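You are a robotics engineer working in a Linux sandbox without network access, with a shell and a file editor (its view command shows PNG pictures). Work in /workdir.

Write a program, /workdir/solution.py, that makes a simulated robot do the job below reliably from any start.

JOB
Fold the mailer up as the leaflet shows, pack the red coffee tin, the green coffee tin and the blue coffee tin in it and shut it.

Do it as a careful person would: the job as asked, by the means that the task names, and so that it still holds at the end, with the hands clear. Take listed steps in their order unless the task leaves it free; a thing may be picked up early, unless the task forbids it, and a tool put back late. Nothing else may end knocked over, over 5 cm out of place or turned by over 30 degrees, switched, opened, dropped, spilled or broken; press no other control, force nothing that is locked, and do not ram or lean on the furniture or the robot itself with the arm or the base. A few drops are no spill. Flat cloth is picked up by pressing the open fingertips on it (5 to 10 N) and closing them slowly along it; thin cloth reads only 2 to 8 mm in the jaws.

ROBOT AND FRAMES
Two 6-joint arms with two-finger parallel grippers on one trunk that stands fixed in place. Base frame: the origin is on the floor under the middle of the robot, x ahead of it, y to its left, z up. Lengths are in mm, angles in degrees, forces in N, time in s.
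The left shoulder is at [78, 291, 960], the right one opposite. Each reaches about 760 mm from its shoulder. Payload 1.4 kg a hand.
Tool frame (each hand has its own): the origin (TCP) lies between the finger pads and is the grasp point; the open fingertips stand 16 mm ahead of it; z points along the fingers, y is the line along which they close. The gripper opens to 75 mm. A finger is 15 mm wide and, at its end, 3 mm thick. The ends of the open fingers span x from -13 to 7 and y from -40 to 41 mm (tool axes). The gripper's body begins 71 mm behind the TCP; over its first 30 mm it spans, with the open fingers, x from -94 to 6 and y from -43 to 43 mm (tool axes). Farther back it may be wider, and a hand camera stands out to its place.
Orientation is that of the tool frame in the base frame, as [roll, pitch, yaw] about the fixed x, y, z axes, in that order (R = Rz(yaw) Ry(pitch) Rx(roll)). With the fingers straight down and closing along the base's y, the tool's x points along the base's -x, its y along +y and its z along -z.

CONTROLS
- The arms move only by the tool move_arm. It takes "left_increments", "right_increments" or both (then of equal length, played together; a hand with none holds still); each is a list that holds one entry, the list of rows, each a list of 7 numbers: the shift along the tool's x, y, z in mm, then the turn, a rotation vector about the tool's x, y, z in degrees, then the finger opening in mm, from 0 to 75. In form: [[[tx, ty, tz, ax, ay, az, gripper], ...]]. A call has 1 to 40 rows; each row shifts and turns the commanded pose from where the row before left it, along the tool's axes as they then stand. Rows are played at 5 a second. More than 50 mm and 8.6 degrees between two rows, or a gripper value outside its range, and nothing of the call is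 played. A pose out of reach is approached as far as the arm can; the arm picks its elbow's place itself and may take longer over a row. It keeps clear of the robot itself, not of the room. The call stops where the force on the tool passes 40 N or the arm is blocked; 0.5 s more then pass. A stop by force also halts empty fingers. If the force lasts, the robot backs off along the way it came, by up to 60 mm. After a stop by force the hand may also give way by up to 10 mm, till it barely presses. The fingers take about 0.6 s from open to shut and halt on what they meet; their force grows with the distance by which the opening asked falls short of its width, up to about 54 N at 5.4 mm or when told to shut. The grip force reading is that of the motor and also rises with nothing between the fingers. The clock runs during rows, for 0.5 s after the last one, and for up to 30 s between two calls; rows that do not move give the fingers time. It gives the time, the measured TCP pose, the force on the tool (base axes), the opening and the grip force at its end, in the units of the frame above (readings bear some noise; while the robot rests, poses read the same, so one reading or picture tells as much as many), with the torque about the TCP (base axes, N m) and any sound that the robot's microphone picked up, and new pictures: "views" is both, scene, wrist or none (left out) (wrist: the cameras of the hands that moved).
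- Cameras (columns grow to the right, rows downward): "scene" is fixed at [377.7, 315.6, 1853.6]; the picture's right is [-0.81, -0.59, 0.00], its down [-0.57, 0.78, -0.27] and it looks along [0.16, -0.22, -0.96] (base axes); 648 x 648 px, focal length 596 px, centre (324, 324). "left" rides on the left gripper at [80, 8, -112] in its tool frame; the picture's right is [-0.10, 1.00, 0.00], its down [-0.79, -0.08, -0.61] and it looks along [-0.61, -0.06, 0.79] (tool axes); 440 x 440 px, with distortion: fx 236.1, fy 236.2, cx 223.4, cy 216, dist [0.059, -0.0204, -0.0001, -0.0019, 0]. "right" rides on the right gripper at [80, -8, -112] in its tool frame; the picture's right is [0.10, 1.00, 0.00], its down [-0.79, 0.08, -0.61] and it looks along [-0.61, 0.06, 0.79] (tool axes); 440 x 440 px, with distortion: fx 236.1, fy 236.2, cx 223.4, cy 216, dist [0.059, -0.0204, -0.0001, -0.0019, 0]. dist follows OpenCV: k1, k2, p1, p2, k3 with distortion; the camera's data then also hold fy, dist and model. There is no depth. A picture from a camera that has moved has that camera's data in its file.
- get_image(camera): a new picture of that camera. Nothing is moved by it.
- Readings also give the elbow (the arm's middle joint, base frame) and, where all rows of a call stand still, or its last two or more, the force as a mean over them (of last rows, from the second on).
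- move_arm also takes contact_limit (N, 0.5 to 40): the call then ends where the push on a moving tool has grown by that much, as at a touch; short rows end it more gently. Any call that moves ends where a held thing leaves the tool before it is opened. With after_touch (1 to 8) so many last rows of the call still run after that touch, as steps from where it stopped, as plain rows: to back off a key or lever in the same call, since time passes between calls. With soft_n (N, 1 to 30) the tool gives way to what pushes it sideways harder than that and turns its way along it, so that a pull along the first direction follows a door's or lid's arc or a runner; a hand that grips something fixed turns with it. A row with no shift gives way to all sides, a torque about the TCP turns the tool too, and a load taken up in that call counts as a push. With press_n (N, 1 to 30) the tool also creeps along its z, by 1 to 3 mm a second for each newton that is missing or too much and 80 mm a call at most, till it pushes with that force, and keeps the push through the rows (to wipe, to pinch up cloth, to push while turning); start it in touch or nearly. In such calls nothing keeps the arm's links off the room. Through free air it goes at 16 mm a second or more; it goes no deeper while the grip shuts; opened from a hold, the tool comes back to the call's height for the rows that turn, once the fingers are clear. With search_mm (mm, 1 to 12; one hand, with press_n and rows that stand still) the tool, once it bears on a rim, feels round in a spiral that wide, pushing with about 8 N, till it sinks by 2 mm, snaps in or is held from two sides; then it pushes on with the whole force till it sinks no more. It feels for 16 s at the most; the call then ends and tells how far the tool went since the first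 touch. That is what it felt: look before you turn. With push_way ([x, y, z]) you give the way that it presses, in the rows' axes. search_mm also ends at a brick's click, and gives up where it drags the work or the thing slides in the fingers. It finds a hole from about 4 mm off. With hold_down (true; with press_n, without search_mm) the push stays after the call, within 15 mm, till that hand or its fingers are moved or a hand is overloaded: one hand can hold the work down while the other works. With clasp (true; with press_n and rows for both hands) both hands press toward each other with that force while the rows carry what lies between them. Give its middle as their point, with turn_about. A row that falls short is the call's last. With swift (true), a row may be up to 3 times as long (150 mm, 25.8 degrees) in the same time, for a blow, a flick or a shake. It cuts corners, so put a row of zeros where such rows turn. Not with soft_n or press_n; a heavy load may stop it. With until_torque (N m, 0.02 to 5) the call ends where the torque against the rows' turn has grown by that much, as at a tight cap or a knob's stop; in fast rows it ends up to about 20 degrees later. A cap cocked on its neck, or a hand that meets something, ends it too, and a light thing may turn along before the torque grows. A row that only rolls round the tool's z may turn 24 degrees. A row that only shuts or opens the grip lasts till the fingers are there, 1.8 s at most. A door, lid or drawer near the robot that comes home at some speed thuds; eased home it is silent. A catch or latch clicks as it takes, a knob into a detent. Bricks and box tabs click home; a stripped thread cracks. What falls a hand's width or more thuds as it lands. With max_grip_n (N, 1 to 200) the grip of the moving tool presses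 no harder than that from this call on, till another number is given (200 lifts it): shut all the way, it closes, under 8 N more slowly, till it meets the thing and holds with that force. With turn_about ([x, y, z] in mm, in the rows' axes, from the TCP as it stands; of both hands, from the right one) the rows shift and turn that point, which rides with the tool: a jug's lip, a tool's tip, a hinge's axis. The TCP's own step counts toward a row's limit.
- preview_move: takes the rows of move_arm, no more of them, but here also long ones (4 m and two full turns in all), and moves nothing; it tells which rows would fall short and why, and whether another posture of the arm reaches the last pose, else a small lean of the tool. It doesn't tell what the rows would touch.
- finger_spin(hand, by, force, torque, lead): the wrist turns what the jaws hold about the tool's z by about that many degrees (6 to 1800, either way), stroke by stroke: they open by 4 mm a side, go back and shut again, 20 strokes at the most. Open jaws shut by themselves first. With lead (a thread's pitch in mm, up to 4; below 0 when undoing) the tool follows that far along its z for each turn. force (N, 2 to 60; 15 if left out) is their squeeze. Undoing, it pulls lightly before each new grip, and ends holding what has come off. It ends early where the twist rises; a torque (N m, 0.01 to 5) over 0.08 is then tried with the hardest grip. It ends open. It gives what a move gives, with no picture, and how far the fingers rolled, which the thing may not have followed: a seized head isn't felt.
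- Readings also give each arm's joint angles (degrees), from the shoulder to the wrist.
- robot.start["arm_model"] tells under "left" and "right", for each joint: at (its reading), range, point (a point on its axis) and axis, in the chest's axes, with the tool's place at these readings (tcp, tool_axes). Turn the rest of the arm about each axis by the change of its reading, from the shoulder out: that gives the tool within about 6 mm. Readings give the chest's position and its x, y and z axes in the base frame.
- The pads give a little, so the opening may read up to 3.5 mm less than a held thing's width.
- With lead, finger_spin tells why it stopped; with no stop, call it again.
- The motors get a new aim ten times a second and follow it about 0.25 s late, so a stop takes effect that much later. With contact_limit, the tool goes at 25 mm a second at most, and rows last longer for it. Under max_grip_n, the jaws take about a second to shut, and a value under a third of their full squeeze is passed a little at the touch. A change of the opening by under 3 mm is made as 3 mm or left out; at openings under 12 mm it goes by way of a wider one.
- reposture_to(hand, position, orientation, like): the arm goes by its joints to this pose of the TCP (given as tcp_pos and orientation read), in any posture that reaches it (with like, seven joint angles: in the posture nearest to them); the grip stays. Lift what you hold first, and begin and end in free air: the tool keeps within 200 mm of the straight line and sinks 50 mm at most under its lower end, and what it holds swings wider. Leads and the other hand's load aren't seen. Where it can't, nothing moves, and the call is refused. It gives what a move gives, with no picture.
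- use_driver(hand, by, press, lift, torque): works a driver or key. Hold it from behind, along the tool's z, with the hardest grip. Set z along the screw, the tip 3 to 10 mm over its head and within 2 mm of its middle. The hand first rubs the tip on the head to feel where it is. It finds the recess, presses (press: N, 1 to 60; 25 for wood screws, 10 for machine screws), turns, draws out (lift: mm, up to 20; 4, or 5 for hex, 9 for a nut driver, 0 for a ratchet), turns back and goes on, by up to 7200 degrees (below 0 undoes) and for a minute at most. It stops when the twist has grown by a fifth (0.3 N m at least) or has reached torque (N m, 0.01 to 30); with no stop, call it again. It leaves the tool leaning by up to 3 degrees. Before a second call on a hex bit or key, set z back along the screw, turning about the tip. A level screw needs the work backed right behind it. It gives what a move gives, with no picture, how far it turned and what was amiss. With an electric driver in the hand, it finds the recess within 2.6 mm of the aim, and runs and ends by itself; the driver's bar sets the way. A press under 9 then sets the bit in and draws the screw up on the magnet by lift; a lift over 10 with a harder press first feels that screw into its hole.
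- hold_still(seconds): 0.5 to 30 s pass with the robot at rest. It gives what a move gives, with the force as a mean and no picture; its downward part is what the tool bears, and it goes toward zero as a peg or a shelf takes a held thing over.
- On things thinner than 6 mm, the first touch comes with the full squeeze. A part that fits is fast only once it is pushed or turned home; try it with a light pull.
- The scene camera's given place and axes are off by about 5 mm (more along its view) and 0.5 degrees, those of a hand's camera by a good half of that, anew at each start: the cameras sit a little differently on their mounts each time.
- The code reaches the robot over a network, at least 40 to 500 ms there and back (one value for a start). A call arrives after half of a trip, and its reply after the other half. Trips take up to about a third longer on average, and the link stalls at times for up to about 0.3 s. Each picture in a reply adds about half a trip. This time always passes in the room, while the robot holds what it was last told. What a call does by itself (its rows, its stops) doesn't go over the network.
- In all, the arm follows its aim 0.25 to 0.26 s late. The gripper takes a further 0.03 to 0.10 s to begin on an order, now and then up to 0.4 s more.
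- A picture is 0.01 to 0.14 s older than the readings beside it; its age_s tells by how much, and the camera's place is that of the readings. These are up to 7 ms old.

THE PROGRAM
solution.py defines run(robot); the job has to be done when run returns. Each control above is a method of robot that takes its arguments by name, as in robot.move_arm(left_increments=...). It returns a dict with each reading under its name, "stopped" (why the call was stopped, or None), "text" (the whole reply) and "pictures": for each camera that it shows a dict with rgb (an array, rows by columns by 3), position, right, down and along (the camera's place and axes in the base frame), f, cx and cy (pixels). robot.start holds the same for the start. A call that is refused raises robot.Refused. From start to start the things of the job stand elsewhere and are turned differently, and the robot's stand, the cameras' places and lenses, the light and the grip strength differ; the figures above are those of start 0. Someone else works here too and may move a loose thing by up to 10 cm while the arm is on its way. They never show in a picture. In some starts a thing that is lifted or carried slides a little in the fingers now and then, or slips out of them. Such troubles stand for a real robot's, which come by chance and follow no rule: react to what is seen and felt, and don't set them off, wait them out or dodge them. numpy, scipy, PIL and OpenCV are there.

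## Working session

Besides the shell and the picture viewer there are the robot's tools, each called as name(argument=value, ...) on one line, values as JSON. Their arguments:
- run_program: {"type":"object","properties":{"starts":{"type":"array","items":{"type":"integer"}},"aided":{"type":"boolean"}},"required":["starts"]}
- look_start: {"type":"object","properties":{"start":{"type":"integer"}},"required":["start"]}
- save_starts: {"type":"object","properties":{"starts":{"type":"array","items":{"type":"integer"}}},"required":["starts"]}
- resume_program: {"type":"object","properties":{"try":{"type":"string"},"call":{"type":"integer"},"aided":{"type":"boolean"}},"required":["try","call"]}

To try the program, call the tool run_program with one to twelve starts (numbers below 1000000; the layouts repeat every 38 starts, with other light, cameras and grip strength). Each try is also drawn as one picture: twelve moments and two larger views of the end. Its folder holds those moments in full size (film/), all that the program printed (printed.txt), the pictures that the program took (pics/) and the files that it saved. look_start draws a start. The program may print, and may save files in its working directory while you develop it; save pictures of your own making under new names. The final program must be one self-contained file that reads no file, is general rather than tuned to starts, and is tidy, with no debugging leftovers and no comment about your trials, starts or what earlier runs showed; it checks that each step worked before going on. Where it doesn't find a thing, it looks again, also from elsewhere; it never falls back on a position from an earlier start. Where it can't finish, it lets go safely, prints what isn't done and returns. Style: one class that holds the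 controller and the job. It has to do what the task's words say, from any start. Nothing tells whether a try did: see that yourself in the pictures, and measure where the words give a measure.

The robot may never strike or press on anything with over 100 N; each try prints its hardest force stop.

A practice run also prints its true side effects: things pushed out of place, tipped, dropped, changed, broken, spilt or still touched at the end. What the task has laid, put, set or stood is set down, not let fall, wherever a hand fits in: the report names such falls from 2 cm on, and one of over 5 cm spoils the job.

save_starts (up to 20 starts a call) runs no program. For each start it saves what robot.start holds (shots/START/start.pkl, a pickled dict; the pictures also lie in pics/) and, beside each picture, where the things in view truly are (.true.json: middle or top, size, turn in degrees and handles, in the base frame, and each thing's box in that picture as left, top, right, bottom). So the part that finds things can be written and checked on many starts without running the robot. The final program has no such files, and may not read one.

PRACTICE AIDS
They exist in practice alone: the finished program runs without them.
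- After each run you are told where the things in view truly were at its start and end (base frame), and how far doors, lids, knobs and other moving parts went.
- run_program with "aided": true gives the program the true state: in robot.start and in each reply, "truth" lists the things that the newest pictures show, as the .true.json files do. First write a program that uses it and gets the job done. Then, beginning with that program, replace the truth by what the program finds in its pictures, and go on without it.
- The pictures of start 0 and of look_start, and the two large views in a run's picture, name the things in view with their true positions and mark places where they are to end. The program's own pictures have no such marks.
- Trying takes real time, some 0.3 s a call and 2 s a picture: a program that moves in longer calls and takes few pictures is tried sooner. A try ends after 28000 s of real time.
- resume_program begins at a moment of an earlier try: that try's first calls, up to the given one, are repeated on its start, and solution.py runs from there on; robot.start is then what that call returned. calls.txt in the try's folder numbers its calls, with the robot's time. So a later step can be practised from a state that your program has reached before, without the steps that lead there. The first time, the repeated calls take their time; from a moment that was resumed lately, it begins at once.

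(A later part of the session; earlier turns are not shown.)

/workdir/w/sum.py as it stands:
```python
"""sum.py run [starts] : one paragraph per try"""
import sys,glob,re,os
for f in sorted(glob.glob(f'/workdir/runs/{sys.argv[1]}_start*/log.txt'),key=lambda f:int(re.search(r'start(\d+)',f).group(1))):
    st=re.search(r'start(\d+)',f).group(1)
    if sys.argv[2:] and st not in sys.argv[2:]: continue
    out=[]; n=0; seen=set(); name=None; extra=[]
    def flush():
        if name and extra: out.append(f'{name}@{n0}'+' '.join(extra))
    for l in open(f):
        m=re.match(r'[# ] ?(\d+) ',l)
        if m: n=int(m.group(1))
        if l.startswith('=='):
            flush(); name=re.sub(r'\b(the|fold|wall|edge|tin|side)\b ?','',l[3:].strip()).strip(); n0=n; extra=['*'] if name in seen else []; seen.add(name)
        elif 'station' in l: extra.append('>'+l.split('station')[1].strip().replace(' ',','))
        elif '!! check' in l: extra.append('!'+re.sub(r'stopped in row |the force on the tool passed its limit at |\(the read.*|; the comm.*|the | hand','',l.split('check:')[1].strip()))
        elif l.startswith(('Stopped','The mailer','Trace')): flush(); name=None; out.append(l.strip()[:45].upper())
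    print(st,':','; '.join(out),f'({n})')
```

run_program(starts=[39,41,47,59,64,66,68,74,46,54,50,60], aided=true)

```text
start 39: the program ran to its end; ended at 1704 s after 610 calls; force stops 1, the hardest at 40 N; side effects: none; picture: runs/064_start39/film.png
truly, at the start (base frame, mm): mailer middle [361.0, 254.0, 741.0], turned -89.0 degrees; coffee tin middle [510.0, -53.0, 768.0], turned 45.0 degrees; mailer inside top [365.0, 254.0, 743.0], turned -89.0 degrees; coffee tin middle [587.0, -109.0, 768.0], turned 54.0 degrees; coffee tin middle [664.0, -164.0, 768.0], turned 63.0 degrees; mailer right front ear middle [266.0, 118.0, 741.0], turned to -0.0 degrees (shut 90.0, open 0.0); mailer front wall middle [263.0, 253.0, 741.0], turned to 0.0 degrees (shut 90.0, open 0.0); mailer right outer wall middle [363.0, 114.0, 741.0], turned to 0.0 degrees (shut 90.0, open 0.0); mailer right wall top middle [363.0, 79.0, 741.0], turned to 0.0 degrees (shut 90.0, open 0.0); mailer right inner wall middle [364.0, 45.0, 741.0], turned to 0.0 degrees (shut 90.0, open 0.0); mailer right back ear middle [459.0, 121.0, 741.0], turned to 0.0 degrees (shut 90.0, open 0.0); mailer back wall middle [459.0, 256.0, 741.0], turned to -0.0 degrees (shut 90.0, open 0.0); mailer left front ear middle [262.0, 388.0, 741.0], turned to -0.0 degrees (shut 90.0, open 0.0); mailer left outer wall middle [358.0, 394.0, 741.0], turned to 0.0 degrees (shut 90.0, open 0.0); mailer left wall top middle [358.0, 429.0, 741.0], turned to 0.0 degrees (shut 90.0, open 0.0); mailer left back ear middle [455.0, 390.0, 741.0], turned to 0.0 degrees (shut 90.0, open 0.0)
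truly, at the end (base frame, mm): mailer middle [352.0, 72.0, 741.0], turned -73.0 degrees; mailer inside top [356.0, 73.0, 743.0], turned -73.0 degrees; coffee tin middle [355.0, 16.0, 761.0], turned 139.0 degrees
truly, parts that move: mailer right front ear turns from 90 (shut) to 0 (open) degrees: -0 at the start, -78.9 to 163.2 on the way, 89.6 at the end; mailer front wall turns from 90 (shut) to 0 (open) degrees: 0 at the start, 0 to 161.6 on the way, 89.2 at the end; mailer right outer wall turns from 90 (shut) to 0 (open) degrees: 0 at the start, -0.1 to 90.4 on the way, 89.6 at the end; mailer right wall top turns from 90 (shut) to 0 (open) degrees: 0 at the start, -5.1 to 97.5 on the way, 81 at the end; mailer right inner wall turns from 90 (shut) to 0 (open) degrees: 0 at the start, 0 to 109.2 on the way, 98.3 at the end; mailer right back ear turns from 90 (shut) to 0 (open) degrees: 0 at the start, -63.3 to 170.1 on the way, 89.6 at the end; mailer back wall turns from 90 (shut) to 0 (open) degrees: -0 at the start, -0 to 159.8 on the way, 91.2 at the end; mailer left front ear turns from 90 (shut) to 0 (open) degrees: -0 at the start, -78.9 to 164.1 on the way, 89.6 at the end
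The mailer is folded, packed and shut.

start 41: the program ran to its end; ended at 1489 s after 518 calls; force stops 0; side effects: none; picture: runs/064_start41/film.png
truly, at the start (base frame, mm): mailer middle [435.0, 203.0, 741.0], turned -103.0 degrees; coffee tin middle [570.0, -126.0, 768.0], turned -87.0 degrees; mailer inside top [439.0, 203.0, 743.0], turned -103.0 degrees; coffee tin middle [477.0, -145.0, 768.0], turned -78.0 degrees; coffee tin middle [384.0, -165.0, 768.0], turned -69.0 degrees; mailer right front ear middle [311.0, 93.0, 741.0], turned to -0.0 degrees (shut 90.0, open 0.0); mailer front wall middle [340.0, 225.0, 741.0], turned to 0.0 degrees (shut 90.0, open 0.0); mailer right outer wall middle [404.0, 67.0, 741.0], turned to 0.0 degrees (shut 90.0, open 0.0); mailer right wall top middle [396.0, 33.0, 741.0], turned to 0.0 degrees (shut 90.0, open 0.0); mailer right inner wall middle [389.0, -1.0, 741.0], turned to 0.0 degrees (shut 90.0, open 0.0); mailer left front ear middle [370.0, 356.0, 741.0], turned to -0.0 degrees (shut 90.0, open 0.0); mailer right back ear middle [499.0, 51.0, 741.0], turned to 0.0 degrees (shut 90.0, open 0.0); mailer back wall middle [531.0, 182.0, 741.0], turned to -0.0 degrees (shut 90.0, open 0.0); mailer left outer wall middle [466.0, 340.0, 741.0], turned to 0.0 degrees (shut 90.0, open 0.0); mailer left wall top middle [474.0, 374.0, 741.0], turned to 0.0 degrees (shut 90.0, open 0.0); mailer left back ear middle [559.0, 314.0, 741.0], turned to 0.0 degrees (shut 90.0, open 0.0)
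truly, at the end (base frame, mm): mailer middle [379.0, 42.0, 741.0], turned -88.0 degrees; coffee tin middle [362.0, 97.0, 761.0], turned -18.0 degrees; mailer inside top [383.0, 42.0, 743.0], turned -88.0 degrees; coffee tin middle [368.0, -20.0, 761.0], turned -11.0 degrees; coffee tin middle [384.0, 46.0, 761.0], turned -19.0 degrees
truly, parts that move: mailer right front ear turns from 90 (shut) to 0 (open) degrees: -0 at the start, -78.9 to 160 on the way, 89.6 at the end; mailer front wall turns from 90 (shut) to 0 (open) degrees: 0 at the start, 0 to 161.7 on the way, 89.2 at the end; mailer right outer wall turns from 90 (shut) to 0 (open) degrees: 0 at the start, -0.1 to 90.3 on the way, 89.6 at the end; mailer right wall top turns from 90 (shut) to 0 (open) degrees: 0 at the start, -3.7 to 97.4 on the way, 80.6 at the end; mailer right inner wall turns from 90 (shut) to 0 (open) degrees: 0 at the start, 0 to 109.8 on the way, 98.7 at the end; mailer left front ear turns from 90 (shut) to 0 (open) degrees: -0 at the start, -78.9 to 163.3 on the way, 85.2 at the end; mailer right back ear turns from 90 (shut) to 0 (open) degrees: 0 at the start, -61.8 to 172 on the way, 89.6 at the end; mailer back wall turns from 90 (shut) to 0 (open) degrees: -0 at the start, -0 to 159.2 on the way, 91.2 at the end
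The mailer is folded, packed and shut.

start 47: the program ran to its end; ended at 1374 s after 485 calls; force stops 0; side effects: none; picture: runs/064_start47/film.png
truly, at the start (base frame, mm): mailer middle [425.0, 66.0, 741.0], turned -107.0 degrees; coffee tin middle [693.0, -273.0, 768.0], turned -113.0 degrees; mailer inside top [429.0, 65.0, 743.0], turned -107.0 degrees; coffee tin middle [601.0, -249.0, 768.0], turned -104.0 degrees; coffee tin middle [509.0, -226.0, 768.0], turned -95.0 degrees; mailer right front ear middle [292.0, -34.0, 741.0], turned to -0.0 degrees (shut 90.0, open 0.0); mailer front wall middle [331.0, 95.0, 741.0], turned to 0.0 degrees (shut 90.0, open 0.0); mailer right inner wall middle [363.0, -134.0, 741.0], turned to 0.0 degrees (shut 90.0, open 0.0); mailer right outer wall middle [383.0, -68.0, 741.0], turned to 0.0 degrees (shut 90.0, open 0.0); mailer right wall top middle [373.0, -101.0, 741.0], turned to 0.0 degrees (shut 90.0, open 0.0); mailer left front ear middle [372.0, 223.0, 741.0], turned to -0.0 degrees (shut 90.0, open 0.0); mailer right back ear middle [477.0, -91.0, 741.0], turned to 0.0 degrees (shut 90.0, open 0.0); mailer left outer wall middle [466.0, 200.0, 741.0], turned to 0.0 degrees (shut 90.0, open 0.0); mailer back wall middle [519.0, 37.0, 741.0], turned to -0.0 degrees (shut 90.0, open 0.0); mailer left wall top middle [476.0, 233.0, 741.0], turned to 0.0 degrees (shut 90.0, open 0.0); sample board middle [601.0, -249.0, 745.0], turned -104.0 degrees
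truly, at the end (base frame, mm): mailer middle [384.0, 57.0, 741.0], turned -79.0 degrees; coffee tin middle [385.0, -5.0, 761.0], turned -19.0 degrees; coffee tin middle [393.0, 58.0, 761.0], turned -20.0 degrees; mailer left wall top middle [363.0, 160.0, 805.0], turned to 80.8 degrees (shut 90.0, open 0.0); mailer left front ear middle [327.0, 152.0, 772.0], turned to 89.6 degrees (shut 90.0, open 0.0); mailer left outer wall middle [363.0, 163.0, 773.0], turned to 89.6 degrees (shut 90.0, open 0.0); mailer left inner wall middle [364.0, 156.0, 775.0], turned to 98.5 degrees (shut 90.0, open 0.0); mailer left lid wing middle [365.0, 151.0, 779.0], turned to 90.6 degrees (shut 90.0, open 0.0); mailer left back ear middle [399.0, 167.0, 771.0], turned to 89.6 degrees (shut 90.0, open 0.0)
truly, parts that move: mailer right front ear turns from 90 (shut) to 0 (open) degrees: -0 at the start, -78.2 to 159.8 on the way, 89.6 at the end; mailer front wall turns from 90 (shut) to 0 (open) degrees: 0 at the start, 0 to 161.3 on the way, 89.2 at the end; mailer right inner wall turns from 90 (shut) to 0 (open) degrees: 0 at the start, 0 to 109 on the way, 99.1 at the end; mailer right outer wall turns from 90 (shut) to 0 (open) degrees: 0 at the start, -0.1 to 90.4 on the way, 89.6 at the end; mailer right wall top turns from 90 (shut) to 0 (open) degrees: 0 at the start, -0.4 to 97.2 on the way, 80.2 at the end; mailer left front ear turns from 90 (shut) to 0 (open) degrees: -0 at the start, -78.2 to 163.7 on the way, 89.6 at the end; mailer right back ear turns from 90 (shut) to 0 (open) degrees: 0 at the start, -56.1 to 172 on the way, 89.6 at the end; mailer left outer wall turns from 90 (shut) to 0 (open) degrees: 0 at the start, -0.1 to 90.4 on the way, 89.6 at the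 end
The mailer is folded, packed and shut.

start 59: the program ran to its end; ended at 1567 s after 561 calls; force stops 0; side effects: none; picture: runs/064_start59/film.png
truly, at the start (base frame, mm): mailer middle [375.0, 208.0, 741.0], turned -80.0 degrees; coffee tin middle [471.0, -110.0, 768.0], turned -83.0 degrees; mailer inside top [379.0, 209.0, 743.0], turned -80.0 degrees; coffee tin middle [380.0, -137.0, 768.0], turned -74.0 degrees; coffee tin middle [289.0, -163.0, 768.0], turned -65.0 degrees; sample board middle [380.0, -137.0, 745.0], turned -74.0 degrees; mailer front wall middle [279.0, 192.0, 741.0], turned to 0.0 degrees (shut 90.0, open 0.0); mailer right outer wall middle [399.0, 70.0, 741.0], turned to 0.0 degrees (shut 90.0, open 0.0); mailer right front ear middle [303.0, 59.0, 741.0], turned to -0.0 degrees (shut 90.0, open 0.0); mailer back wall middle [472.0, 225.0, 741.0], turned to -0.0 degrees (shut 90.0, open 0.0); mailer right inner wall middle [411.0, 2.0, 741.0], turned to 0.0 degrees (shut 90.0, open 0.0); mailer left outer wall middle [352.0, 346.0, 741.0], turned to 0.0 degrees (shut 90.0, open 0.0); mailer left front ear middle [257.0, 325.0, 741.0], turned to -0.0 degrees (shut 90.0, open 0.0); mailer right wall top middle [405.0, 36.0, 741.0], turned to 0.0 degrees (shut 90.0, open 0.0); mailer right back ear middle [493.0, 92.0, 741.0], turned to 0.0 degrees (shut 90.0, open 0.0); mailer left wall top middle [346.0, 381.0, 741.0], turned to 0.0 degrees (shut 90.0, open 0.0)
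truly, at the end (base frame, mm): mailer middle [332.0, 137.0, 808.0], turned -94.0 degrees; coffee tin middle [443.0, -125.0, 768.0], turned -93.0 degrees; mailer inside top [334.0, 137.0, 804.0], turned -94.0 degrees; coffee tin middle [380.0, -137.0, 768.0], turned -74.0 degrees; coffee tin middle [289.0, -163.0, 768.0], turned -65.0 degrees; mailer left front ear middle [370.0, 240.0, 845.0], turned to 89.6 degrees (shut 90.0, open 0.0); mailer left outer wall middle [372.0, 243.0, 808.0], turned to 89.6 degrees (shut 90.0, open 0.0); mailer left inner wall middle [373.0, 236.0, 808.0], turned to 99.2 degrees (shut 90.0, open 0.0); mailer left wall top middle [403.0, 237.0, 809.0], turned to 80.0 degrees (shut 90.0, open 0.0); mailer front wall middle [363.0, 135.0, 875.0], turned to 90.2 degrees (shut 90.0, open 0.0); mailer left back ear middle [370.0, 239.0, 772.0], turned to 89.6 degrees (shut 90.0, open 0.0); mailer left lid wing middle [471.0, 248.0, 744.0], turned to 3.1 degrees (shut 90.0, open 0.0); sample board middle [380.0, -137.0, 745.0], turned -74.0 degrees; mailer back wall middle [365.0, 134.0, 742.0], turned to 90.6 degrees (shut 90.0, open 0.0); mailer right front ear middle [354.0, 30.0, 845.0], turned to 89.6 degrees (shut 90.0, open 0.0); mailer right inner wall middle [358.0, 33.0, 808.0], turned to 99.2 degrees (shut 90.0, open 0.0)
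truly, parts that move: mailer front wall turns from 90 (shut) to 0 (open) degrees: 0 at the start, 0 to 161.6 on the way, 90.2 at the end; mailer right outer wall turns from 90 (shut) to 0 (open) degrees: 0 at the start, -0.1 to 90.4 on the way, 89.6 at the end; mailer right front ear turns from 90 (shut) to 0 (open) degrees: -0 at the start, -78.9 to 161.1 on the way, 89.6 at the end; mailer back wall turns from 90 (shut) to 0 (open) degrees: -0 at the start, -0.1 to 161.2 on the way, 90.6 at the end; mailer right inner wall turns from 90 (shut) to 0 (open) degrees: 0 at the start, 0 to 106.8 on the way, 99.2 at the end; mailer left outer wall turns from 90 (shut) to 0 (open) degrees: 0 at the start, -0.1 to 90.4 on the way, 89.6 at the end; mailer left front ear turns from 90 (shut) to 0 (open) degrees: -0 at the start, -78.9 to 167 on the way, 89.6 at the end; mailer right wall top turns from 90 (shut) to 0 (open) degrees: 0 at the start, -1.1 to 98.7 on the way, 80 at the end
Stopped: the mailer was lost from sight. Not done: pack the red tin, pack the green tin, p

start 64: the program ran to its end; ended at 1793 s after 637 calls; force stops 0; side effects: none; picture: runs/064_start64/film.png
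truly, at the start (base frame, mm): mailer middle [347.0, 191.0, 741.0], turned -77.0 degrees; coffee tin middle [570.0, -127.0, 768.0], turned -27.0 degrees; mailer inside top [351.0, 192.0, 743.0], turned -77.0 degrees; coffee tin middle [541.0, -217.0, 768.0], turned -18.0 degrees; coffee tin middle [512.0, -307.0, 768.0], turned -9.0 degrees; mailer front wall middle [252.0, 170.0, 741.0], turned to 0.0 degrees (shut 90.0, open 0.0); mailer back wall middle [443.0, 213.0, 741.0], turned to -0.0 degrees (shut 90.0, open 0.0); mailer right outer wall middle [378.0, 55.0, 741.0], turned to 0.0 degrees (shut 90.0, open 0.0); mailer right front ear middle [282.0, 39.0, 741.0], turned to -0.0 degrees (shut 90.0, open 0.0); mailer right back ear middle [471.0, 81.0, 741.0], turned to 0.0 degrees (shut 90.0, open 0.0); mailer right wall top middle [386.0, 21.0, 741.0], turned to 0.0 degrees (shut 90.0, open 0.0); mailer left outer wall middle [316.0, 328.0, 741.0], turned to 0.0 degrees (shut 90.0, open 0.0); mailer left front ear middle [223.0, 302.0, 741.0], turned to -0.0 degrees (shut 90.0, open 0.0); mailer left back ear middle [411.0, 344.0, 741.0], turned to 0.0 degrees (shut 90.0, open 0.0); mailer right inner wall middle [393.0, -13.0, 741.0], turned to 0.0 degrees (shut 90.0, open 0.0); mailer left wall top middle [308.0, 362.0, 741.0], turned to 0.0 degrees (shut 90.0, open 0.0)
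truly, at the end (base frame, mm): mailer middle [394.0, 47.0, 741.0], turned -87.0 degrees; mailer inside top [398.0, 47.0, 743.0], turned -87.0 degrees; mailer left wall top middle [389.0, 152.0, 805.0], turned to 80.2 degrees (shut 90.0, open 0.0); mailer left front ear middle [352.0, 150.0, 772.0], turned to 89.6 degrees (shut 90.0, open 0.0)
truly, parts that move: mailer front wall turns from 90 (shut) to 0 (open) degrees: 0 at the start, 0 to 161.4 on the way, 89.2 at the end; mailer back wall turns from 90 (shut) to 0 (open) degrees: -0 at the start, -0 to 161.1 on the way, 91.2 at the end; mailer right outer wall turns from 90 (shut) to 0 (open) degrees: 0 at the start, -0.1 to 90.4 on the way, 89.6 at the end; mailer right front ear turns from 90 (shut) to 0 (open) degrees: -0 at the start, -78.5 to 164 on the way, 89.6 at the end; mailer right back ear turns from 90 (shut) to 0 (open) degrees: 0 at the start, -67.4 to 169.9 on the way, 89.6 at the end; mailer right wall top turns from 90 (shut) to 0 (open) degrees: 0 at the start, -1 to 97.8 on the way, 80.5 at the end; mailer left outer wall turns from 90 (shut) to 0 (open) degrees: 0 at the start, -0.1 to 90.4 on the way, 89.6 at the end; mailer left front ear turns from 90 (shut) to 0 (open) degrees: -0 at the start, -78.5 to 160.6 on the way, 89.6 at the end
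The mailer is folded, packed and shut.

start 66: the program ran to its end; ended at 1539 s after 520 calls; force stops 0; side effects: none; picture: runs/064_start66/film.png
truly, at the start (base frame, mm): mailer middle [367.0, 221.0, 741.0], turned -63.0 degrees; coffee tin middle [527.0, -117.0, 768.0], turned -94.0 degrees; mailer inside top [371.0, 222.0, 743.0], turned -63.0 degrees; coffee tin middle [432.0, -126.0, 768.0], turned -85.0 degrees; coffee tin middle [338.0, -136.0, 768.0], turned -76.0 degrees; mailer back wall middle [455.0, 265.0, 741.0], turned to -0.0 degrees (shut 90.0, open 0.0); mailer front wall middle [280.0, 176.0, 741.0], turned to 0.0 degrees (shut 90.0, open 0.0); mailer left outer wall middle [304.0, 345.0, 741.0], turned to 0.0 degrees (shut 90.0, open 0.0); mailer left back ear middle [393.0, 385.0, 741.0], turned to 0.0 degrees (shut 90.0, open 0.0); mailer right outer wall middle [430.0, 96.0, 741.0], turned to 0.0 degrees (shut 90.0, open 0.0); mailer left wall top middle [288.0, 377.0, 741.0], turned to 0.0 degrees (shut 90.0, open 0.0); mailer right back ear middle [514.0, 144.0, 741.0], turned to 0.0 degrees (shut 90.0, open 0.0); mailer left front ear middle [220.0, 297.0, 741.0], turned to -0.0 degrees (shut 90.0, open 0.0); mailer lid middle [541.0, 308.0, 741.0], turned to 0.0 degrees (shut 90.0, open 0.0); mailer right wall top middle [446.0, 65.0, 741.0], turned to 0.0 degrees (shut 90.0, open 0.0); mailer right front ear middle [342.0, 57.0, 741.0], turned to -0.0 degrees (shut 90.0, open 0.0)
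truly, at the end (base frame, mm): mailer middle [381.0, 69.0, 741.0], turned -91.0 degrees; mailer inside top [385.0, 68.0, 743.0], turned -91.0 degrees; coffee tin middle [368.0, 7.0, 761.0], turned -13.0 degrees; coffee tin middle [389.0, 70.0, 761.0], turned -38.0 degrees; mailer left wall top middle [383.0, 174.0, 805.0], turned to 80.6 degrees (shut 90.0, open 0.0); mailer left front ear middle [346.0, 174.0, 772.0], turned to 89.6 degrees (shut 90.0, open 0.0); mailer left outer wall middle [383.0, 177.0, 773.0], turned to 89.6 degrees (shut 90.0, open 0.0); mailer left inner wall middle [383.0, 170.0, 775.0], turned to 98.6 degrees (shut 90.0, open 0.0); mailer left back ear middle [419.0, 173.0, 771.0], turned to 89.6 degrees (shut 90.0, open 0.0)
truly, parts that move: mailer back wall turns from 90 (shut) to 0 (open) degrees: -0 at the start, -0 to 160.9 on the way, 91.2 at the end; mailer front wall turns from 90 (shut) to 0 (open) degrees: 0 at the start, 0 to 161.4 on the way, 89.2 at the end; mailer left outer wall turns from 90 (shut) to 0 (open) degrees: 0 at the start, -0.1 to 90.4 on the way, 89.6 at the end; mailer left back ear turns from 90 (shut) to 0 (open) degrees: 0 at the start, -69.6 to 171.4 on the way, 89.6 at the end; mailer right outer wall turns from 90 (shut) to 0 (open) degrees: 0 at the start, -0.1 to 90.1 on the way, 89.6 at the end; mailer left wall top turns from 90 (shut) to 0 (open) degrees: 0 at the start, -0.9 to 98.5 on the way, 80.6 at the end; mailer right back ear turns from 90 (shut) to 0 (open) degrees: 0 at the start, -71 to 170.1 on the way, 89.6 at the end; mailer left front ear turns from 90 (shut) to 0 (open) degrees: -0 at the start, -78.3 to 162.8 on the way, 89.6 at the end
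The mailer is folded, packed and shut.

start 68: the program ran to its end; ended at 1564 s after 553 calls; force stops 0; side effects: none; picture: runs/064_start68/film.png
truly, at the start (base frame, mm): mailer middle [293.0, 209.0, 741.0], turned -76.0 degrees; coffee tin middle [567.0, -94.0, 768.0], turned -88.0 degrees; mailer inside top [297.0, 210.0, 743.0], turned -76.0 degrees; coffee tin middle [474.0, -112.0, 768.0], turned -79.0 degrees; coffee tin middle [381.0, -130.0, 768.0], turned -70.0 degrees; mailer back wall middle [389.0, 233.0, 741.0], turned to -0.0 degrees (shut 90.0, open 0.0); mailer front wall middle [198.0, 186.0, 741.0], turned to 0.0 degrees (shut 90.0, open 0.0); mailer left outer wall middle [260.0, 345.0, 741.0], turned to 0.0 degrees (shut 90.0, open 0.0); mailer left back ear middle [355.0, 363.0, 741.0], turned to 0.0 degrees (shut 90.0, open 0.0); mailer right outer wall middle [326.0, 73.0, 741.0], turned to 0.0 degrees (shut 90.0, open 0.0); mailer right back ear middle [419.0, 101.0, 741.0], turned to 0.0 degrees (shut 90.0, open 0.0); mailer lid middle [482.0, 256.0, 741.0], turned to 0.0 degrees (shut 90.0, open 0.0); mailer left wall top middle [252.0, 379.0, 741.0], turned to 0.0 degrees (shut 90.0, open 0.0); mailer left front ear middle [167.0, 317.0, 741.0], turned to -0.0 degrees (shut 90.0, open 0.0); mailer right wall top middle [335.0, 39.0, 741.0], turned to 0.0 degrees (shut 90.0, open 0.0); mailer right front ear middle [231.0, 55.0, 741.0], turned to -0.0 degrees (shut 90.0, open 0.0)
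truly, at the end (base frame, mm): mailer middle [361.0, 53.0, 741.0], turned -83.0 degrees; mailer inside top [365.0, 54.0, 743.0], turned -83.0 degrees; coffee tin middle [367.0, 59.0, 761.0], turned -16.0 degrees; mailer left wall top middle [348.0, 158.0, 805.0], turned to 81.0 degrees (shut 90.0, open 0.0); mailer left front ear middle [311.0, 153.0, 772.0], turned to 89.6 degrees (shut 90.0, open 0.0); mailer left outer wall middle [348.0, 161.0, 773.0], turned to 89.6 degrees (shut 90.0, open 0.0); mailer left inner wall middle [349.0, 154.0, 775.0], turned to 98.3 degrees (shut 90.0, open 0.0); mailer left lid wing middle [349.0, 149.0, 779.0], turned to 90.6 degrees (shut 90.0, open 0.0); mailer left back ear middle [384.0, 162.0, 771.0], turned to 89.6 degrees (shut 90.0, open 0.0)
truly, parts that move: mailer back wall turns from 90 (shut) to 0 (open) degrees: -0 at the start, -0 to 160.9 on the way, 91.2 at the end; mailer front wall turns from 90 (shut) to 0 (open) degrees: 0 at the start, 0 to 161.7 on the way, 89.2 at the end; mailer left outer wall turns from 90 (shut) to 0 (open) degrees: 0 at the start, -0.1 to 90.4 on the way, 89.6 at the end; mailer left back ear turns from 90 (shut) to 0 (open) degrees: 0 at the start, -69.6 to 169.7 on the way, 89.6 at the end; mailer right outer wall turns from 90 (shut) to 0 (open) degrees: 0 at the start, 0 to 90.4 on the way, 89.6 at the end; mailer right back ear turns from 90 (shut) to 0 (open) degrees: 0 at the start, -71.2 to 171.3 on the way, 89.6 at the end; mailer lid turns from 90 (shut) to 0 (open) degrees: 0 at the start, -9.3 to 90.8 on the way, 90.8 at the end; mailer left wall top turns from 90 (shut) to 0 (open) degrees: 0 at the start, -0.2 to 98.8 on the way, 81 at the end
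The mailer is folded, packed and shut.

start 74: the program ran to its end; ended at 1461 s after 519 calls; force stops 0; side effects: none; picture: runs/064_start74/film.png
truly, at the start (base frame, mm): mailer middle [347.0, 272.0, 741.0], turned -70.0 degrees; coffee tin middle [427.0, -169.0, 768.0], turned 112.0 degrees; mailer inside top [351.0, 273.0, 743.0], turned -70.0 degrees; coffee tin middle [509.0, -120.0, 768.0], turned 121.0 degrees; coffee tin middle [590.0, -72.0, 768.0], turned 130.0 degrees; mailer right outer wall middle [396.0, 140.0, 741.0], turned to 0.0 degrees (shut 90.0, open 0.0); mailer right wall top middle [408.0, 108.0, 741.0], turned to 0.0 degrees (shut 90.0, open 0.0); mailer right back ear middle [485.0, 179.0, 741.0], turned to 0.0 degrees (shut 90.0, open 0.0); mailer right front ear middle [303.0, 112.0, 741.0], turned to -0.0 degrees (shut 90.0, open 0.0); mailer back wall middle [439.0, 306.0, 741.0], turned to -0.0 degrees (shut 90.0, open 0.0); mailer front wall middle [255.0, 238.0, 741.0], turned to 0.0 degrees (shut 90.0, open 0.0); mailer right inner wall middle [420.0, 75.0, 741.0], turned to 0.0 degrees (shut 90.0, open 0.0); mailer right lid wing middle [573.0, 226.0, 741.0], turned to 0.0 degrees (shut 90.0, open 0.0); mailer lid middle [530.0, 339.0, 741.0], turned to 0.0 degrees (shut 90.0, open 0.0); mailer left outer wall middle [299.0, 403.0, 741.0], turned to 0.0 degrees (shut 90.0, open 0.0); mailer left back ear middle [391.0, 432.0, 741.0], turned to 0.0 degrees (shut 90.0, open 0.0)
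truly, at the end (base frame, mm): mailer middle [376.0, 67.0, 741.0], turned -94.0 degrees; coffee tin middle [365.0, 129.0, 761.0], turned 172.0 degrees; mailer left wall top middle [383.0, 172.0, 805.0], turned to 80.4 degrees (shut 90.0, open 0.0); mailer left front ear middle [346.0, 175.0, 772.0], turned to 89.6 degrees (shut 90.0, open 0.0); mailer left outer wall middle [384.0, 175.0, 773.0], turned to 89.6 degrees (shut 90.0, open 0.0); mailer left inner wall middle [383.0, 168.0, 775.0], turned to 98.8 degrees (shut 90.0, open 0.0); mailer left back ear middle [419.0, 169.0, 771.0], turned to 89.6 degrees (shut 90.0, open 0.0)
truly, parts that move: mailer right outer wall turns from 90 (shut) to 0 (open) degrees: 0 at the start, -0.1 to 90.4 on the way, 89.6 at the end; mailer right wall top turns from 90 (shut) to 0 (open) degrees: 0 at the start, -3 to 98 on the way, 80.2 at the end; mailer right back ear turns from 90 (shut) to 0 (open) degrees: 0 at the start, -62.6 to 168.5 on the way, 89.6 at the end; mailer right front ear turns from 90 (shut) to 0 (open) degrees: -0 at the start, -78.9 to 164.6 on the way, 89.6 at the end; mailer back wall turns from 90 (shut) to 0 (open) degrees: -0 at the start, -0 to 159.5 on the way, 91.2 at the end; mailer front wall turns from 90 (shut) to 0 (open) degrees: 0 at the start, 0 to 161.6 on the way, 89.2 at the end; mailer right inner wall turns from 90 (shut) to 0 (open) degrees: 0 at the start, -0.2 to 110.2 on the way, 99.1 at the end; mailer right lid wing turns from 90 (shut) to 0 (open) degrees: 0 at the start, -0.1 to 172 on the way, 91 at the end
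The mailer is folded, packed and shut.

start 46: the program ran to its end; ended at 1755 s after 556 calls; force stops 0; side effects: none; picture: runs/064_start46/film.png
truly, at the start (base frame, mm): mailer middle [338.0, 153.0, 741.0], turned -106.0 degrees; coffee tin middle [488.0, -324.0, 768.0], turned 168.0 degrees; mailer inside top [342.0, 152.0, 743.0], turned -106.0 degrees; coffee tin middle [493.0, -229.0, 768.0], turned 177.0 degrees; coffee tin middle [497.0, -134.0, 768.0], turned -174.0 degrees; mailer right inner wall middle [280.0, -48.0, 741.0], turned to 0.0 degrees (shut 90.0, open 0.0); sample board middle [493.0, -229.0, 745.0], turned 177.0 degrees; mailer right back ear middle [394.0, -4.0, 741.0], turned to 0.0 degrees (shut 90.0, open 0.0); mailer right wall top middle [290.0, -15.0, 741.0], turned to 0.0 degrees (shut 90.0, open 0.0); mailer right front ear middle [208.0, 50.0, 741.0], turned to -0.0 degrees (shut 90.0, open 0.0); mailer right outer wall middle [299.0, 18.0, 741.0], turned to 0.0 degrees (shut 90.0, open 0.0); mailer right lid wing middle [493.0, -17.0, 741.0], turned to 0.0 degrees (shut 90.0, open 0.0); mailer front wall middle [244.0, 180.0, 741.0], turned to 0.0 degrees (shut 90.0, open 0.0); mailer back wall middle [432.0, 126.0, 741.0], turned to -0.0 degrees (shut 90.0, open 0.0); mailer left front ear middle [282.0, 309.0, 741.0], turned to -0.0 degrees (shut 90.0, open 0.0); mailer left outer wall middle [377.0, 287.0, 741.0], turned to 0.0 degrees (shut 90.0, open 0.0)
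truly, at the end (base frame, mm): mailer middle [374.0, 54.0, 741.0], turned -81.0 degrees; coffee tin middle [342.0, 113.0, 761.0], turned -106.0 degrees; mailer inside top [378.0, 55.0, 743.0], turned -81.0 degrees; coffee tin middle [371.0, -1.0, 761.0], turned -106.0 degrees; coffee tin middle [379.0, 56.0, 761.0], turned -55.0 degrees; mailer left wall top middle [358.0, 158.0, 805.0], turned to 80.6 degrees (shut 90.0, open 0.0); mailer left outer wall middle [358.0, 162.0, 773.0], turned to 89.6 degrees (shut 90.0, open 0.0); mailer left inner wall middle [359.0, 155.0, 775.0], turned to 98.7 degrees (shut 90.0, open 0.0); sample board middle [493.0, -229.0, 745.0], turned 177.0 degrees; mailer left back ear middle [394.0, 164.0, 771.0], turned to 89.6 degrees (shut 90.0, open 0.0)
truly, parts that move: mailer right inner wall turns from 90 (shut) to 0 (open) degrees: 0 at the start, -0.1 to 110 on the way, 98.6 at the end; mailer right back ear turns from 90 (shut) to 0 (open) degrees: 0 at the start, -72.4 to 172 on the way, 89.6 at the end; mailer right wall top turns from 90 (shut) to 0 (open) degrees: 0 at the start, -2.1 to 98.7 on the way, 80.7 at the end; mailer right front ear turns from 90 (shut) to 0 (open) degrees: -0 at the start, -78.9 to 162.4 on the way, 89.6 at the end; mailer right outer wall turns from 90 (shut) to 0 (open) degrees: 0 at the start, -0.1 to 90.4 on the way, 89.6 at the end; mailer right lid wing turns from 90 (shut) to 0 (open) degrees: 0 at the start, -1.1 to 172 on the way, 92.8 at the end; mailer front wall turns from 90 (shut) to 0 (open) degrees: 0 at the start, 0 to 161.6 on the way, 89.2 at the end; mailer back wall turns from 90 (shut) to 0 (open) degrees: -0 at the start, -0 to 160.9 on the way, 91.2 at the end
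The mailer is folded, packed and shut.

start 54: the program ran to its end; ended at 1531 s after 574 calls; force stops 1, the hardest at 40 N; side effects: none; picture: runs/064_start54/film.png
truly, at the start (base frame, mm): mailer middle [373.0, 143.0, 741.0], turned -110.0 degrees; coffee tin middle [454.0, -338.0, 768.0], turned 160.0 degrees; mailer inside top [376.0, 142.0, 743.0], turned -110.0 degrees; coffee tin middle [472.0, -244.0, 768.0], turned 169.0 degrees; coffee tin middle [490.0, -151.0, 768.0], turned 178.0 degrees; mailer front wall middle [281.0, 177.0, 741.0], turned to 0.0 degrees (shut 90.0, open 0.0); mailer right outer wall middle [324.0, 12.0, 741.0], turned to 0.0 degrees (shut 90.0, open 0.0); mailer right front ear middle [235.0, 50.0, 741.0], turned to -0.0 degrees (shut 90.0, open 0.0); mailer right wall top middle [312.0, -21.0, 741.0], turned to 0.0 degrees (shut 90.0, open 0.0); mailer back wall middle [465.0, 109.0, 741.0], turned to -0.0 degrees (shut 90.0, open 0.0); mailer right back ear middle [417.0, -17.0, 741.0], turned to 0.0 degrees (shut 90.0, open 0.0); mailer right inner wall middle [300.0, -53.0, 741.0], turned to 0.0 degrees (shut 90.0, open 0.0); mailer left front ear middle [328.0, 303.0, 741.0], turned to -0.0 degrees (shut 90.0, open 0.0); mailer left outer wall middle [421.0, 274.0, 741.0], turned to 0.0 degrees (shut 90.0, open 0.0); mailer left wall top middle [433.0, 307.0, 741.0], turned to 0.0 degrees (shut 90.0, open 0.0); mailer left back ear middle [510.0, 236.0, 741.0], turned to 0.0 degrees (shut 90.0, open 0.0)
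truly, at the end (base frame, mm): mailer middle [382.0, 51.0, 741.0], turned -85.0 degrees; coffee tin middle [364.0, 110.0, 761.0], turned -104.0 degrees; mailer inside top [386.0, 51.0, 743.0], turned -85.0 degrees; coffee tin middle [375.0, -6.0, 761.0], turned -111.0 degrees; coffee tin middle [391.0, 51.0, 761.0], turned -92.0 degrees; mailer left wall top middle [374.0, 156.0, 805.0], turned to 80.4 degrees (shut 90.0, open 0.0); mailer left outer wall middle [373.0, 159.0, 773.0], turned to 89.6 degrees (shut 90.0, open 0.0); mailer left inner wall middle [374.0, 152.0, 775.0], turned to 98.9 degrees (shut 90.0, open 0.0); mailer left lid wing middle [374.0, 148.0, 779.0], turned to 89.8 degrees (shut 90.0, open 0.0); mailer left back ear middle [409.0, 159.0, 771.0], turned to 89.6 degrees (shut 90.0, open 0.0)
truly, parts that move: mailer front wall turns from 90 (shut) to 0 (open) degrees: 0 at the start, 0 to 161.7 on the way, 89.2 at the end; mailer right outer wall turns from 90 (shut) to 0 (open) degrees: 0 at the start, -0.1 to 90.4 on the way, 89.6 at the end; mailer right front ear turns from 90 (shut) to 0 (open) degrees: -0 at the start, -78.9 to 161.4 on the way, 89.6 at the end; mailer right wall top turns from 90 (shut) to 0 (open) degrees: 0 at the start, -2.1 to 98.6 on the way, 80.5 at the end; mailer back wall turns from 90 (shut) to 0 (open) degrees: -0 at the start, -0 to 158.3 on the way, 91.2 at the end; mailer right back ear turns from 90 (shut) to 0 (open) degrees: 0 at the start, -59.2 to 172 on the way, 89.6 at the end; mailer right inner wall turns from 90 (shut) to 0 (open) degrees: 0 at the start, 0 to 109.7 on the way, 98.8 at the end; mailer left front ear turns from 90 (shut) to 0 (open) degrees: -0 at the start, -78.9 to 163.6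 on the way, 89.6 at the end
The mailer is folded, packed and shut.

start 50: the program ran to its end; ended at 1476 s after 514 calls; force stops 0; side effects: none; picture: runs/064_start50/film.png
truly, at the start (base frame, mm): mailer middle [311.0, 134.0, 741.0], turned -116.0 degrees; coffee tin middle [443.0, -227.0, 768.0], turned 83.0 degrees; mailer inside top [314.0, 132.0, 743.0], turned -116.0 degrees; coffee tin middle [538.0, -223.0, 768.0], turned 92.0 degrees; coffee tin middle [633.0, -220.0, 768.0], turned 101.0 degrees; mailer back wall middle [399.0, 91.0, 741.0], turned to -0.0 degrees (shut 90.0, open 0.0); mailer right outer wall middle [250.0, 8.0, 741.0], turned to 0.0 degrees (shut 90.0, open 0.0); mailer right back ear middle [339.0, -30.0, 741.0], turned to 0.0 degrees (shut 90.0, open 0.0); mailer front wall middle [223.0, 177.0, 741.0], turned to 0.0 degrees (shut 90.0, open 0.0); mailer right wall top middle [234.0, -23.0, 741.0], turned to 0.0 degrees (shut 90.0, open 0.0); mailer right front ear middle [165.0, 55.0, 741.0], turned to -0.0 degrees (shut 90.0, open 0.0); mailer lid middle [486.0, 49.0, 741.0], turned to 0.0 degrees (shut 90.0, open 0.0); mailer left outer wall middle [372.0, 260.0, 741.0], turned to 0.0 degrees (shut 90.0, open 0.0); mailer right inner wall middle [220.0, -54.0, 741.0], turned to 0.0 degrees (shut 90.0, open 0.0); mailer left back ear middle [457.0, 213.0, 741.0], turned to 0.0 degrees (shut 90.0, open 0.0); mailer right lid wing middle [435.0, -60.0, 741.0], turned to 0.0 degrees (shut 90.0, open 0.0)
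truly, at the end (base frame, mm): mailer middle [400.0, 18.0, 741.0], turned -88.0 degrees; coffee tin middle [384.0, 77.0, 761.0], turned 158.0 degrees; mailer inside top [404.0, 19.0, 743.0], turned -88.0 degrees; coffee tin middle [388.0, -34.0, 761.0], turned 175.0 degrees
truly, parts that move: mailer back wall turns from 90 (shut) to 0 (open) degrees: -0 at the start, -0 to 160.8 on the way, 91.2 at the end; mailer right outer wall turns from 90 (shut) to 0 (open) degrees: 0 at the start, -0.1 to 90.4 on the way, 89.6 at the end; mailer right back ear turns from 90 (shut) to 0 (open) degrees: 0 at the start, -70.1 to 170.6 on the way, 89.6 at the end; mailer front wall turns from 90 (shut) to 0 (open) degrees: 0 at the start, 0 to 161.4 on the way, 89.2 at the end; mailer right wall top turns from 90 (shut) to 0 (open) degrees: 0 at the start, -3.1 to 98.6 on the way, 80.1 at the end; mailer right front ear turns from 90 (shut) to 0 (open) degrees: -0 at the start, -78.6 to 163.2 on the way, 89.6 at the end; mailer lid turns from 90 (shut) to 0 (open) degrees: 0 at the start, -7.3 to 90.8 on the way, 90.8 at the end; mailer left outer wall turns from 90 (shut) to 0 (open) degrees: 0 at the start, -0.1 to 90.4 on the way, 89.6 at the end
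The mailer is folded, packed and shut.

start 60: the program ran to its end; ended at 1320 s after 486 calls; force stops 0; side effects: none; picture: runs/064_start60/film.png
truly, at the start (base frame, mm): mailer middle [342.0, 74.0, 741.0], turned -71.0 degrees; coffee tin middle [267.0, -285.0, 768.0], turned 83.0 degrees; mailer inside top [345.0, 75.0, 743.0], turned -71.0 degrees; coffee tin middle [362.0, -282.0, 768.0], turned 92.0 degrees; coffee tin middle [457.0, -278.0, 768.0], turned 101.0 degrees; mailer front wall middle [249.0, 42.0, 741.0], turned to 0.0 degrees (shut 90.0, open 0.0); mailer right front ear middle [294.0, -85.0, 741.0], turned to -0.0 degrees (shut 90.0, open 0.0); mailer left front ear middle [206.0, 170.0, 741.0], turned to -0.0 degrees (shut 90.0, open 0.0); mailer right outer wall middle [387.0, -58.0, 741.0], turned to 0.0 degrees (shut 90.0, open 0.0); mailer left outer wall middle [296.0, 206.0, 741.0], turned to 0.0 degrees (shut 90.0, open 0.0); mailer back wall middle [434.0, 106.0, 741.0], turned to -0.0 degrees (shut 90.0, open 0.0); mailer right wall top middle [398.0, -91.0, 741.0], turned to 0.0 degrees (shut 90.0, open 0.0); sample board middle [362.0, -282.0, 745.0], turned 92.0 degrees; mailer left wall top middle [285.0, 239.0, 741.0], turned to 0.0 degrees (shut 90.0, open 0.0); mailer right back ear middle [477.0, -22.0, 741.0], turned to 0.0 degrees (shut 90.0, open 0.0); mailer right inner wall middle [410.0, -124.0, 741.0], turned to 0.0 degrees (shut 90.0, open 0.0)
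truly, at the end (base frame, mm): mailer middle [386.0, 55.0, 741.0], turned -91.0 degrees; coffee tin middle [369.0, 112.0, 761.0], turned 112.0 degrees; mailer inside top [390.0, 55.0, 743.0], turned -91.0 degrees; coffee tin middle [372.0, -6.0, 761.0], turned 169.0 degrees; coffee tin middle [395.0, 60.0, 761.0], turned 168.0 degrees; sample board middle [362.0, -282.0, 745.0], turned 92.0 degrees; mailer left wall top middle [387.0, 161.0, 805.0], turned to 80.4 degrees (shut 90.0, open 0.0); mailer left front ear middle [350.0, 161.0, 772.0], turned to 89.6 degrees (shut 90.0, open 0.0); mailer left outer wall middle [387.0, 164.0, 773.0], turned to 89.6 degrees (shut 90.0, open 0.0); mailer left lid wing middle [387.0, 152.0, 779.0], turned to 90.6 degrees (shut 90.0, open 0.0)
truly, parts that move: mailer front wall turns from 90 (shut) to 0 (open) degrees: 0 at the start, 0 to 161.3 on the way, 89.2 at the end; mailer right front ear turns from 90 (shut) to 0 (open) degrees: -0 at the start, -78.1 to 162.9 on the way, 89.6 at the end; mailer left front ear turns from 90 (shut) to 0 (open) degrees: -0 at the start, -78.1 to 166.2 on the way, 89.6 at the end; mailer right outer wall turns from 90 (shut) to 0 (open) degrees: 0 at the start, -0.1 to 90.4 on the way, 89.6 at the end; mailer left outer wall turns from 90 (shut) to 0 (open) degrees: 0 at the start, -0.1 to 90.4 on the way, 89.6 at the end; mailer back wall turns from 90 (shut) to 0 (open) degrees: -0 at the start, -0 to 157.5 on the way, 91.2 at the end; mailer right wall top turns from 90 (shut) to 0 (open) degrees: 0 at the start, -4.9 to 96.3 on the way, 80.5 at the end; mailer left wall top turns from 90 (shut) to 0 (open) degrees: 0 at the start, -3.3 to 99.3 on the way, 80.4 at the end
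The mailer is folded, packed and shut.
```

```bash
cd /workdir && python3 w/sum.py 064 | cut -c1-220 | head -150
```

```text
39 : lift right inner@41>[350,190,-90]; lift front@69!14 (left): 40 N ; lift front@85*; raise back@130>[370,280,-65]; raise front@182>[360,250,-55]; right back ear@215>[330,250,-105] >[330,40,-95]; right front ear@249>[3
41 : lift right inner@38>[380,180,-80]; raise back@114>[400,200,-75]; crease back@145>[400,200,-75]; raise front@174!4 (left): arm was blocked; raise front@183*; right back ear@202>[380,230,-75]; left front ear@254>[430,
46 : lift right inner@41>[370,150,-95]; raise back@115>[420,180,-75] >[420,180,-75]; crease back@161>[410,180,-75]; raise front@190>[440,190,-80]; right back ear@222>[420,190,-80]; left front ear@274>[450,190,-75]; squar
47 : lift right inner@39>[370,100,-90]; raise back@115>[430,100,-80]; crease back@148>[430,100,-80]; square back@253>[370,100,-85]; shut lid@454>[390,30,-80]; THE MAILER IS FOLDED, PACKED AND SHUT. (485)
50 : lift right inner@39>[370,110,-90]; raise back@115>[380,100,-60]; raise front@166>[440,140,-90]; right back ear@216*; square back@272>[370,110,-85]; lock right@306>[380,150,-85]; pack red@393>[410,20,-85]; THE MAILER
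54 : lift right inner@38>[370,140,-95]; lift front@66!edge slipped from fingers; lift front@83* !edge slipped from fingers; lift front@101* !edge slipped from fingers; lift front@119* !5 (left): 40 N ; lift front@134*; r
59 : lift right inner@41>[340,200,-80]; lift front@70>[370,190,-95] !edge slipped from fingers; lift front@102* >[370,190,-95] !edge slipped from fingers; lift front@131* !edge slipped from fingers; lift front@148* !edge
60 : lift front@53>[360,130,-90] >[360,130,-90]; crease back@145>[420,120,-80]; square back@252>[370,100,-85]; shut lid@455>[390,50,-90]; THE MAILER IS FOLDED, PACKED AND SHUT. (486)
64 : lift front@66>[420,180,-75]; raise front@185>[440,190,-80]; right back ear@225>[410,210,-80]; left front ear@293>[400,90,-90]; square back@325>[380,180,-85]; square back@355*; pack red@471>[400,30,-80]; shut lid@598
66 : lift right inner@41>[370,200,-80]; lift front@69>[400,210,-75]; crease back@144>[400,210,-70]; right back ear@192>[370,230,-75]; left front ear@244>[430,210,-70]; square back@268>[350,200,-80]; lock right@302>[370,2
68 : lift front@53>[360,200,-100] >[360,200,-100]; raise back@124>[370,200,-60]; raise front@175>[430,240,-80]; right back ear@209>[350,230,-70]; left front ear@261>[430,200,-75] >[430,200,-75]; square back@295>[360,200,
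74 : lift right inner@41>[360,190,-85]; crease back@136>[400,210,-70]; raise front@167!4 (left): arm was blocked (forearm on something outside); raise front@176*; right back ear@195>[350,250,-70]; left front ear@247>[430
```

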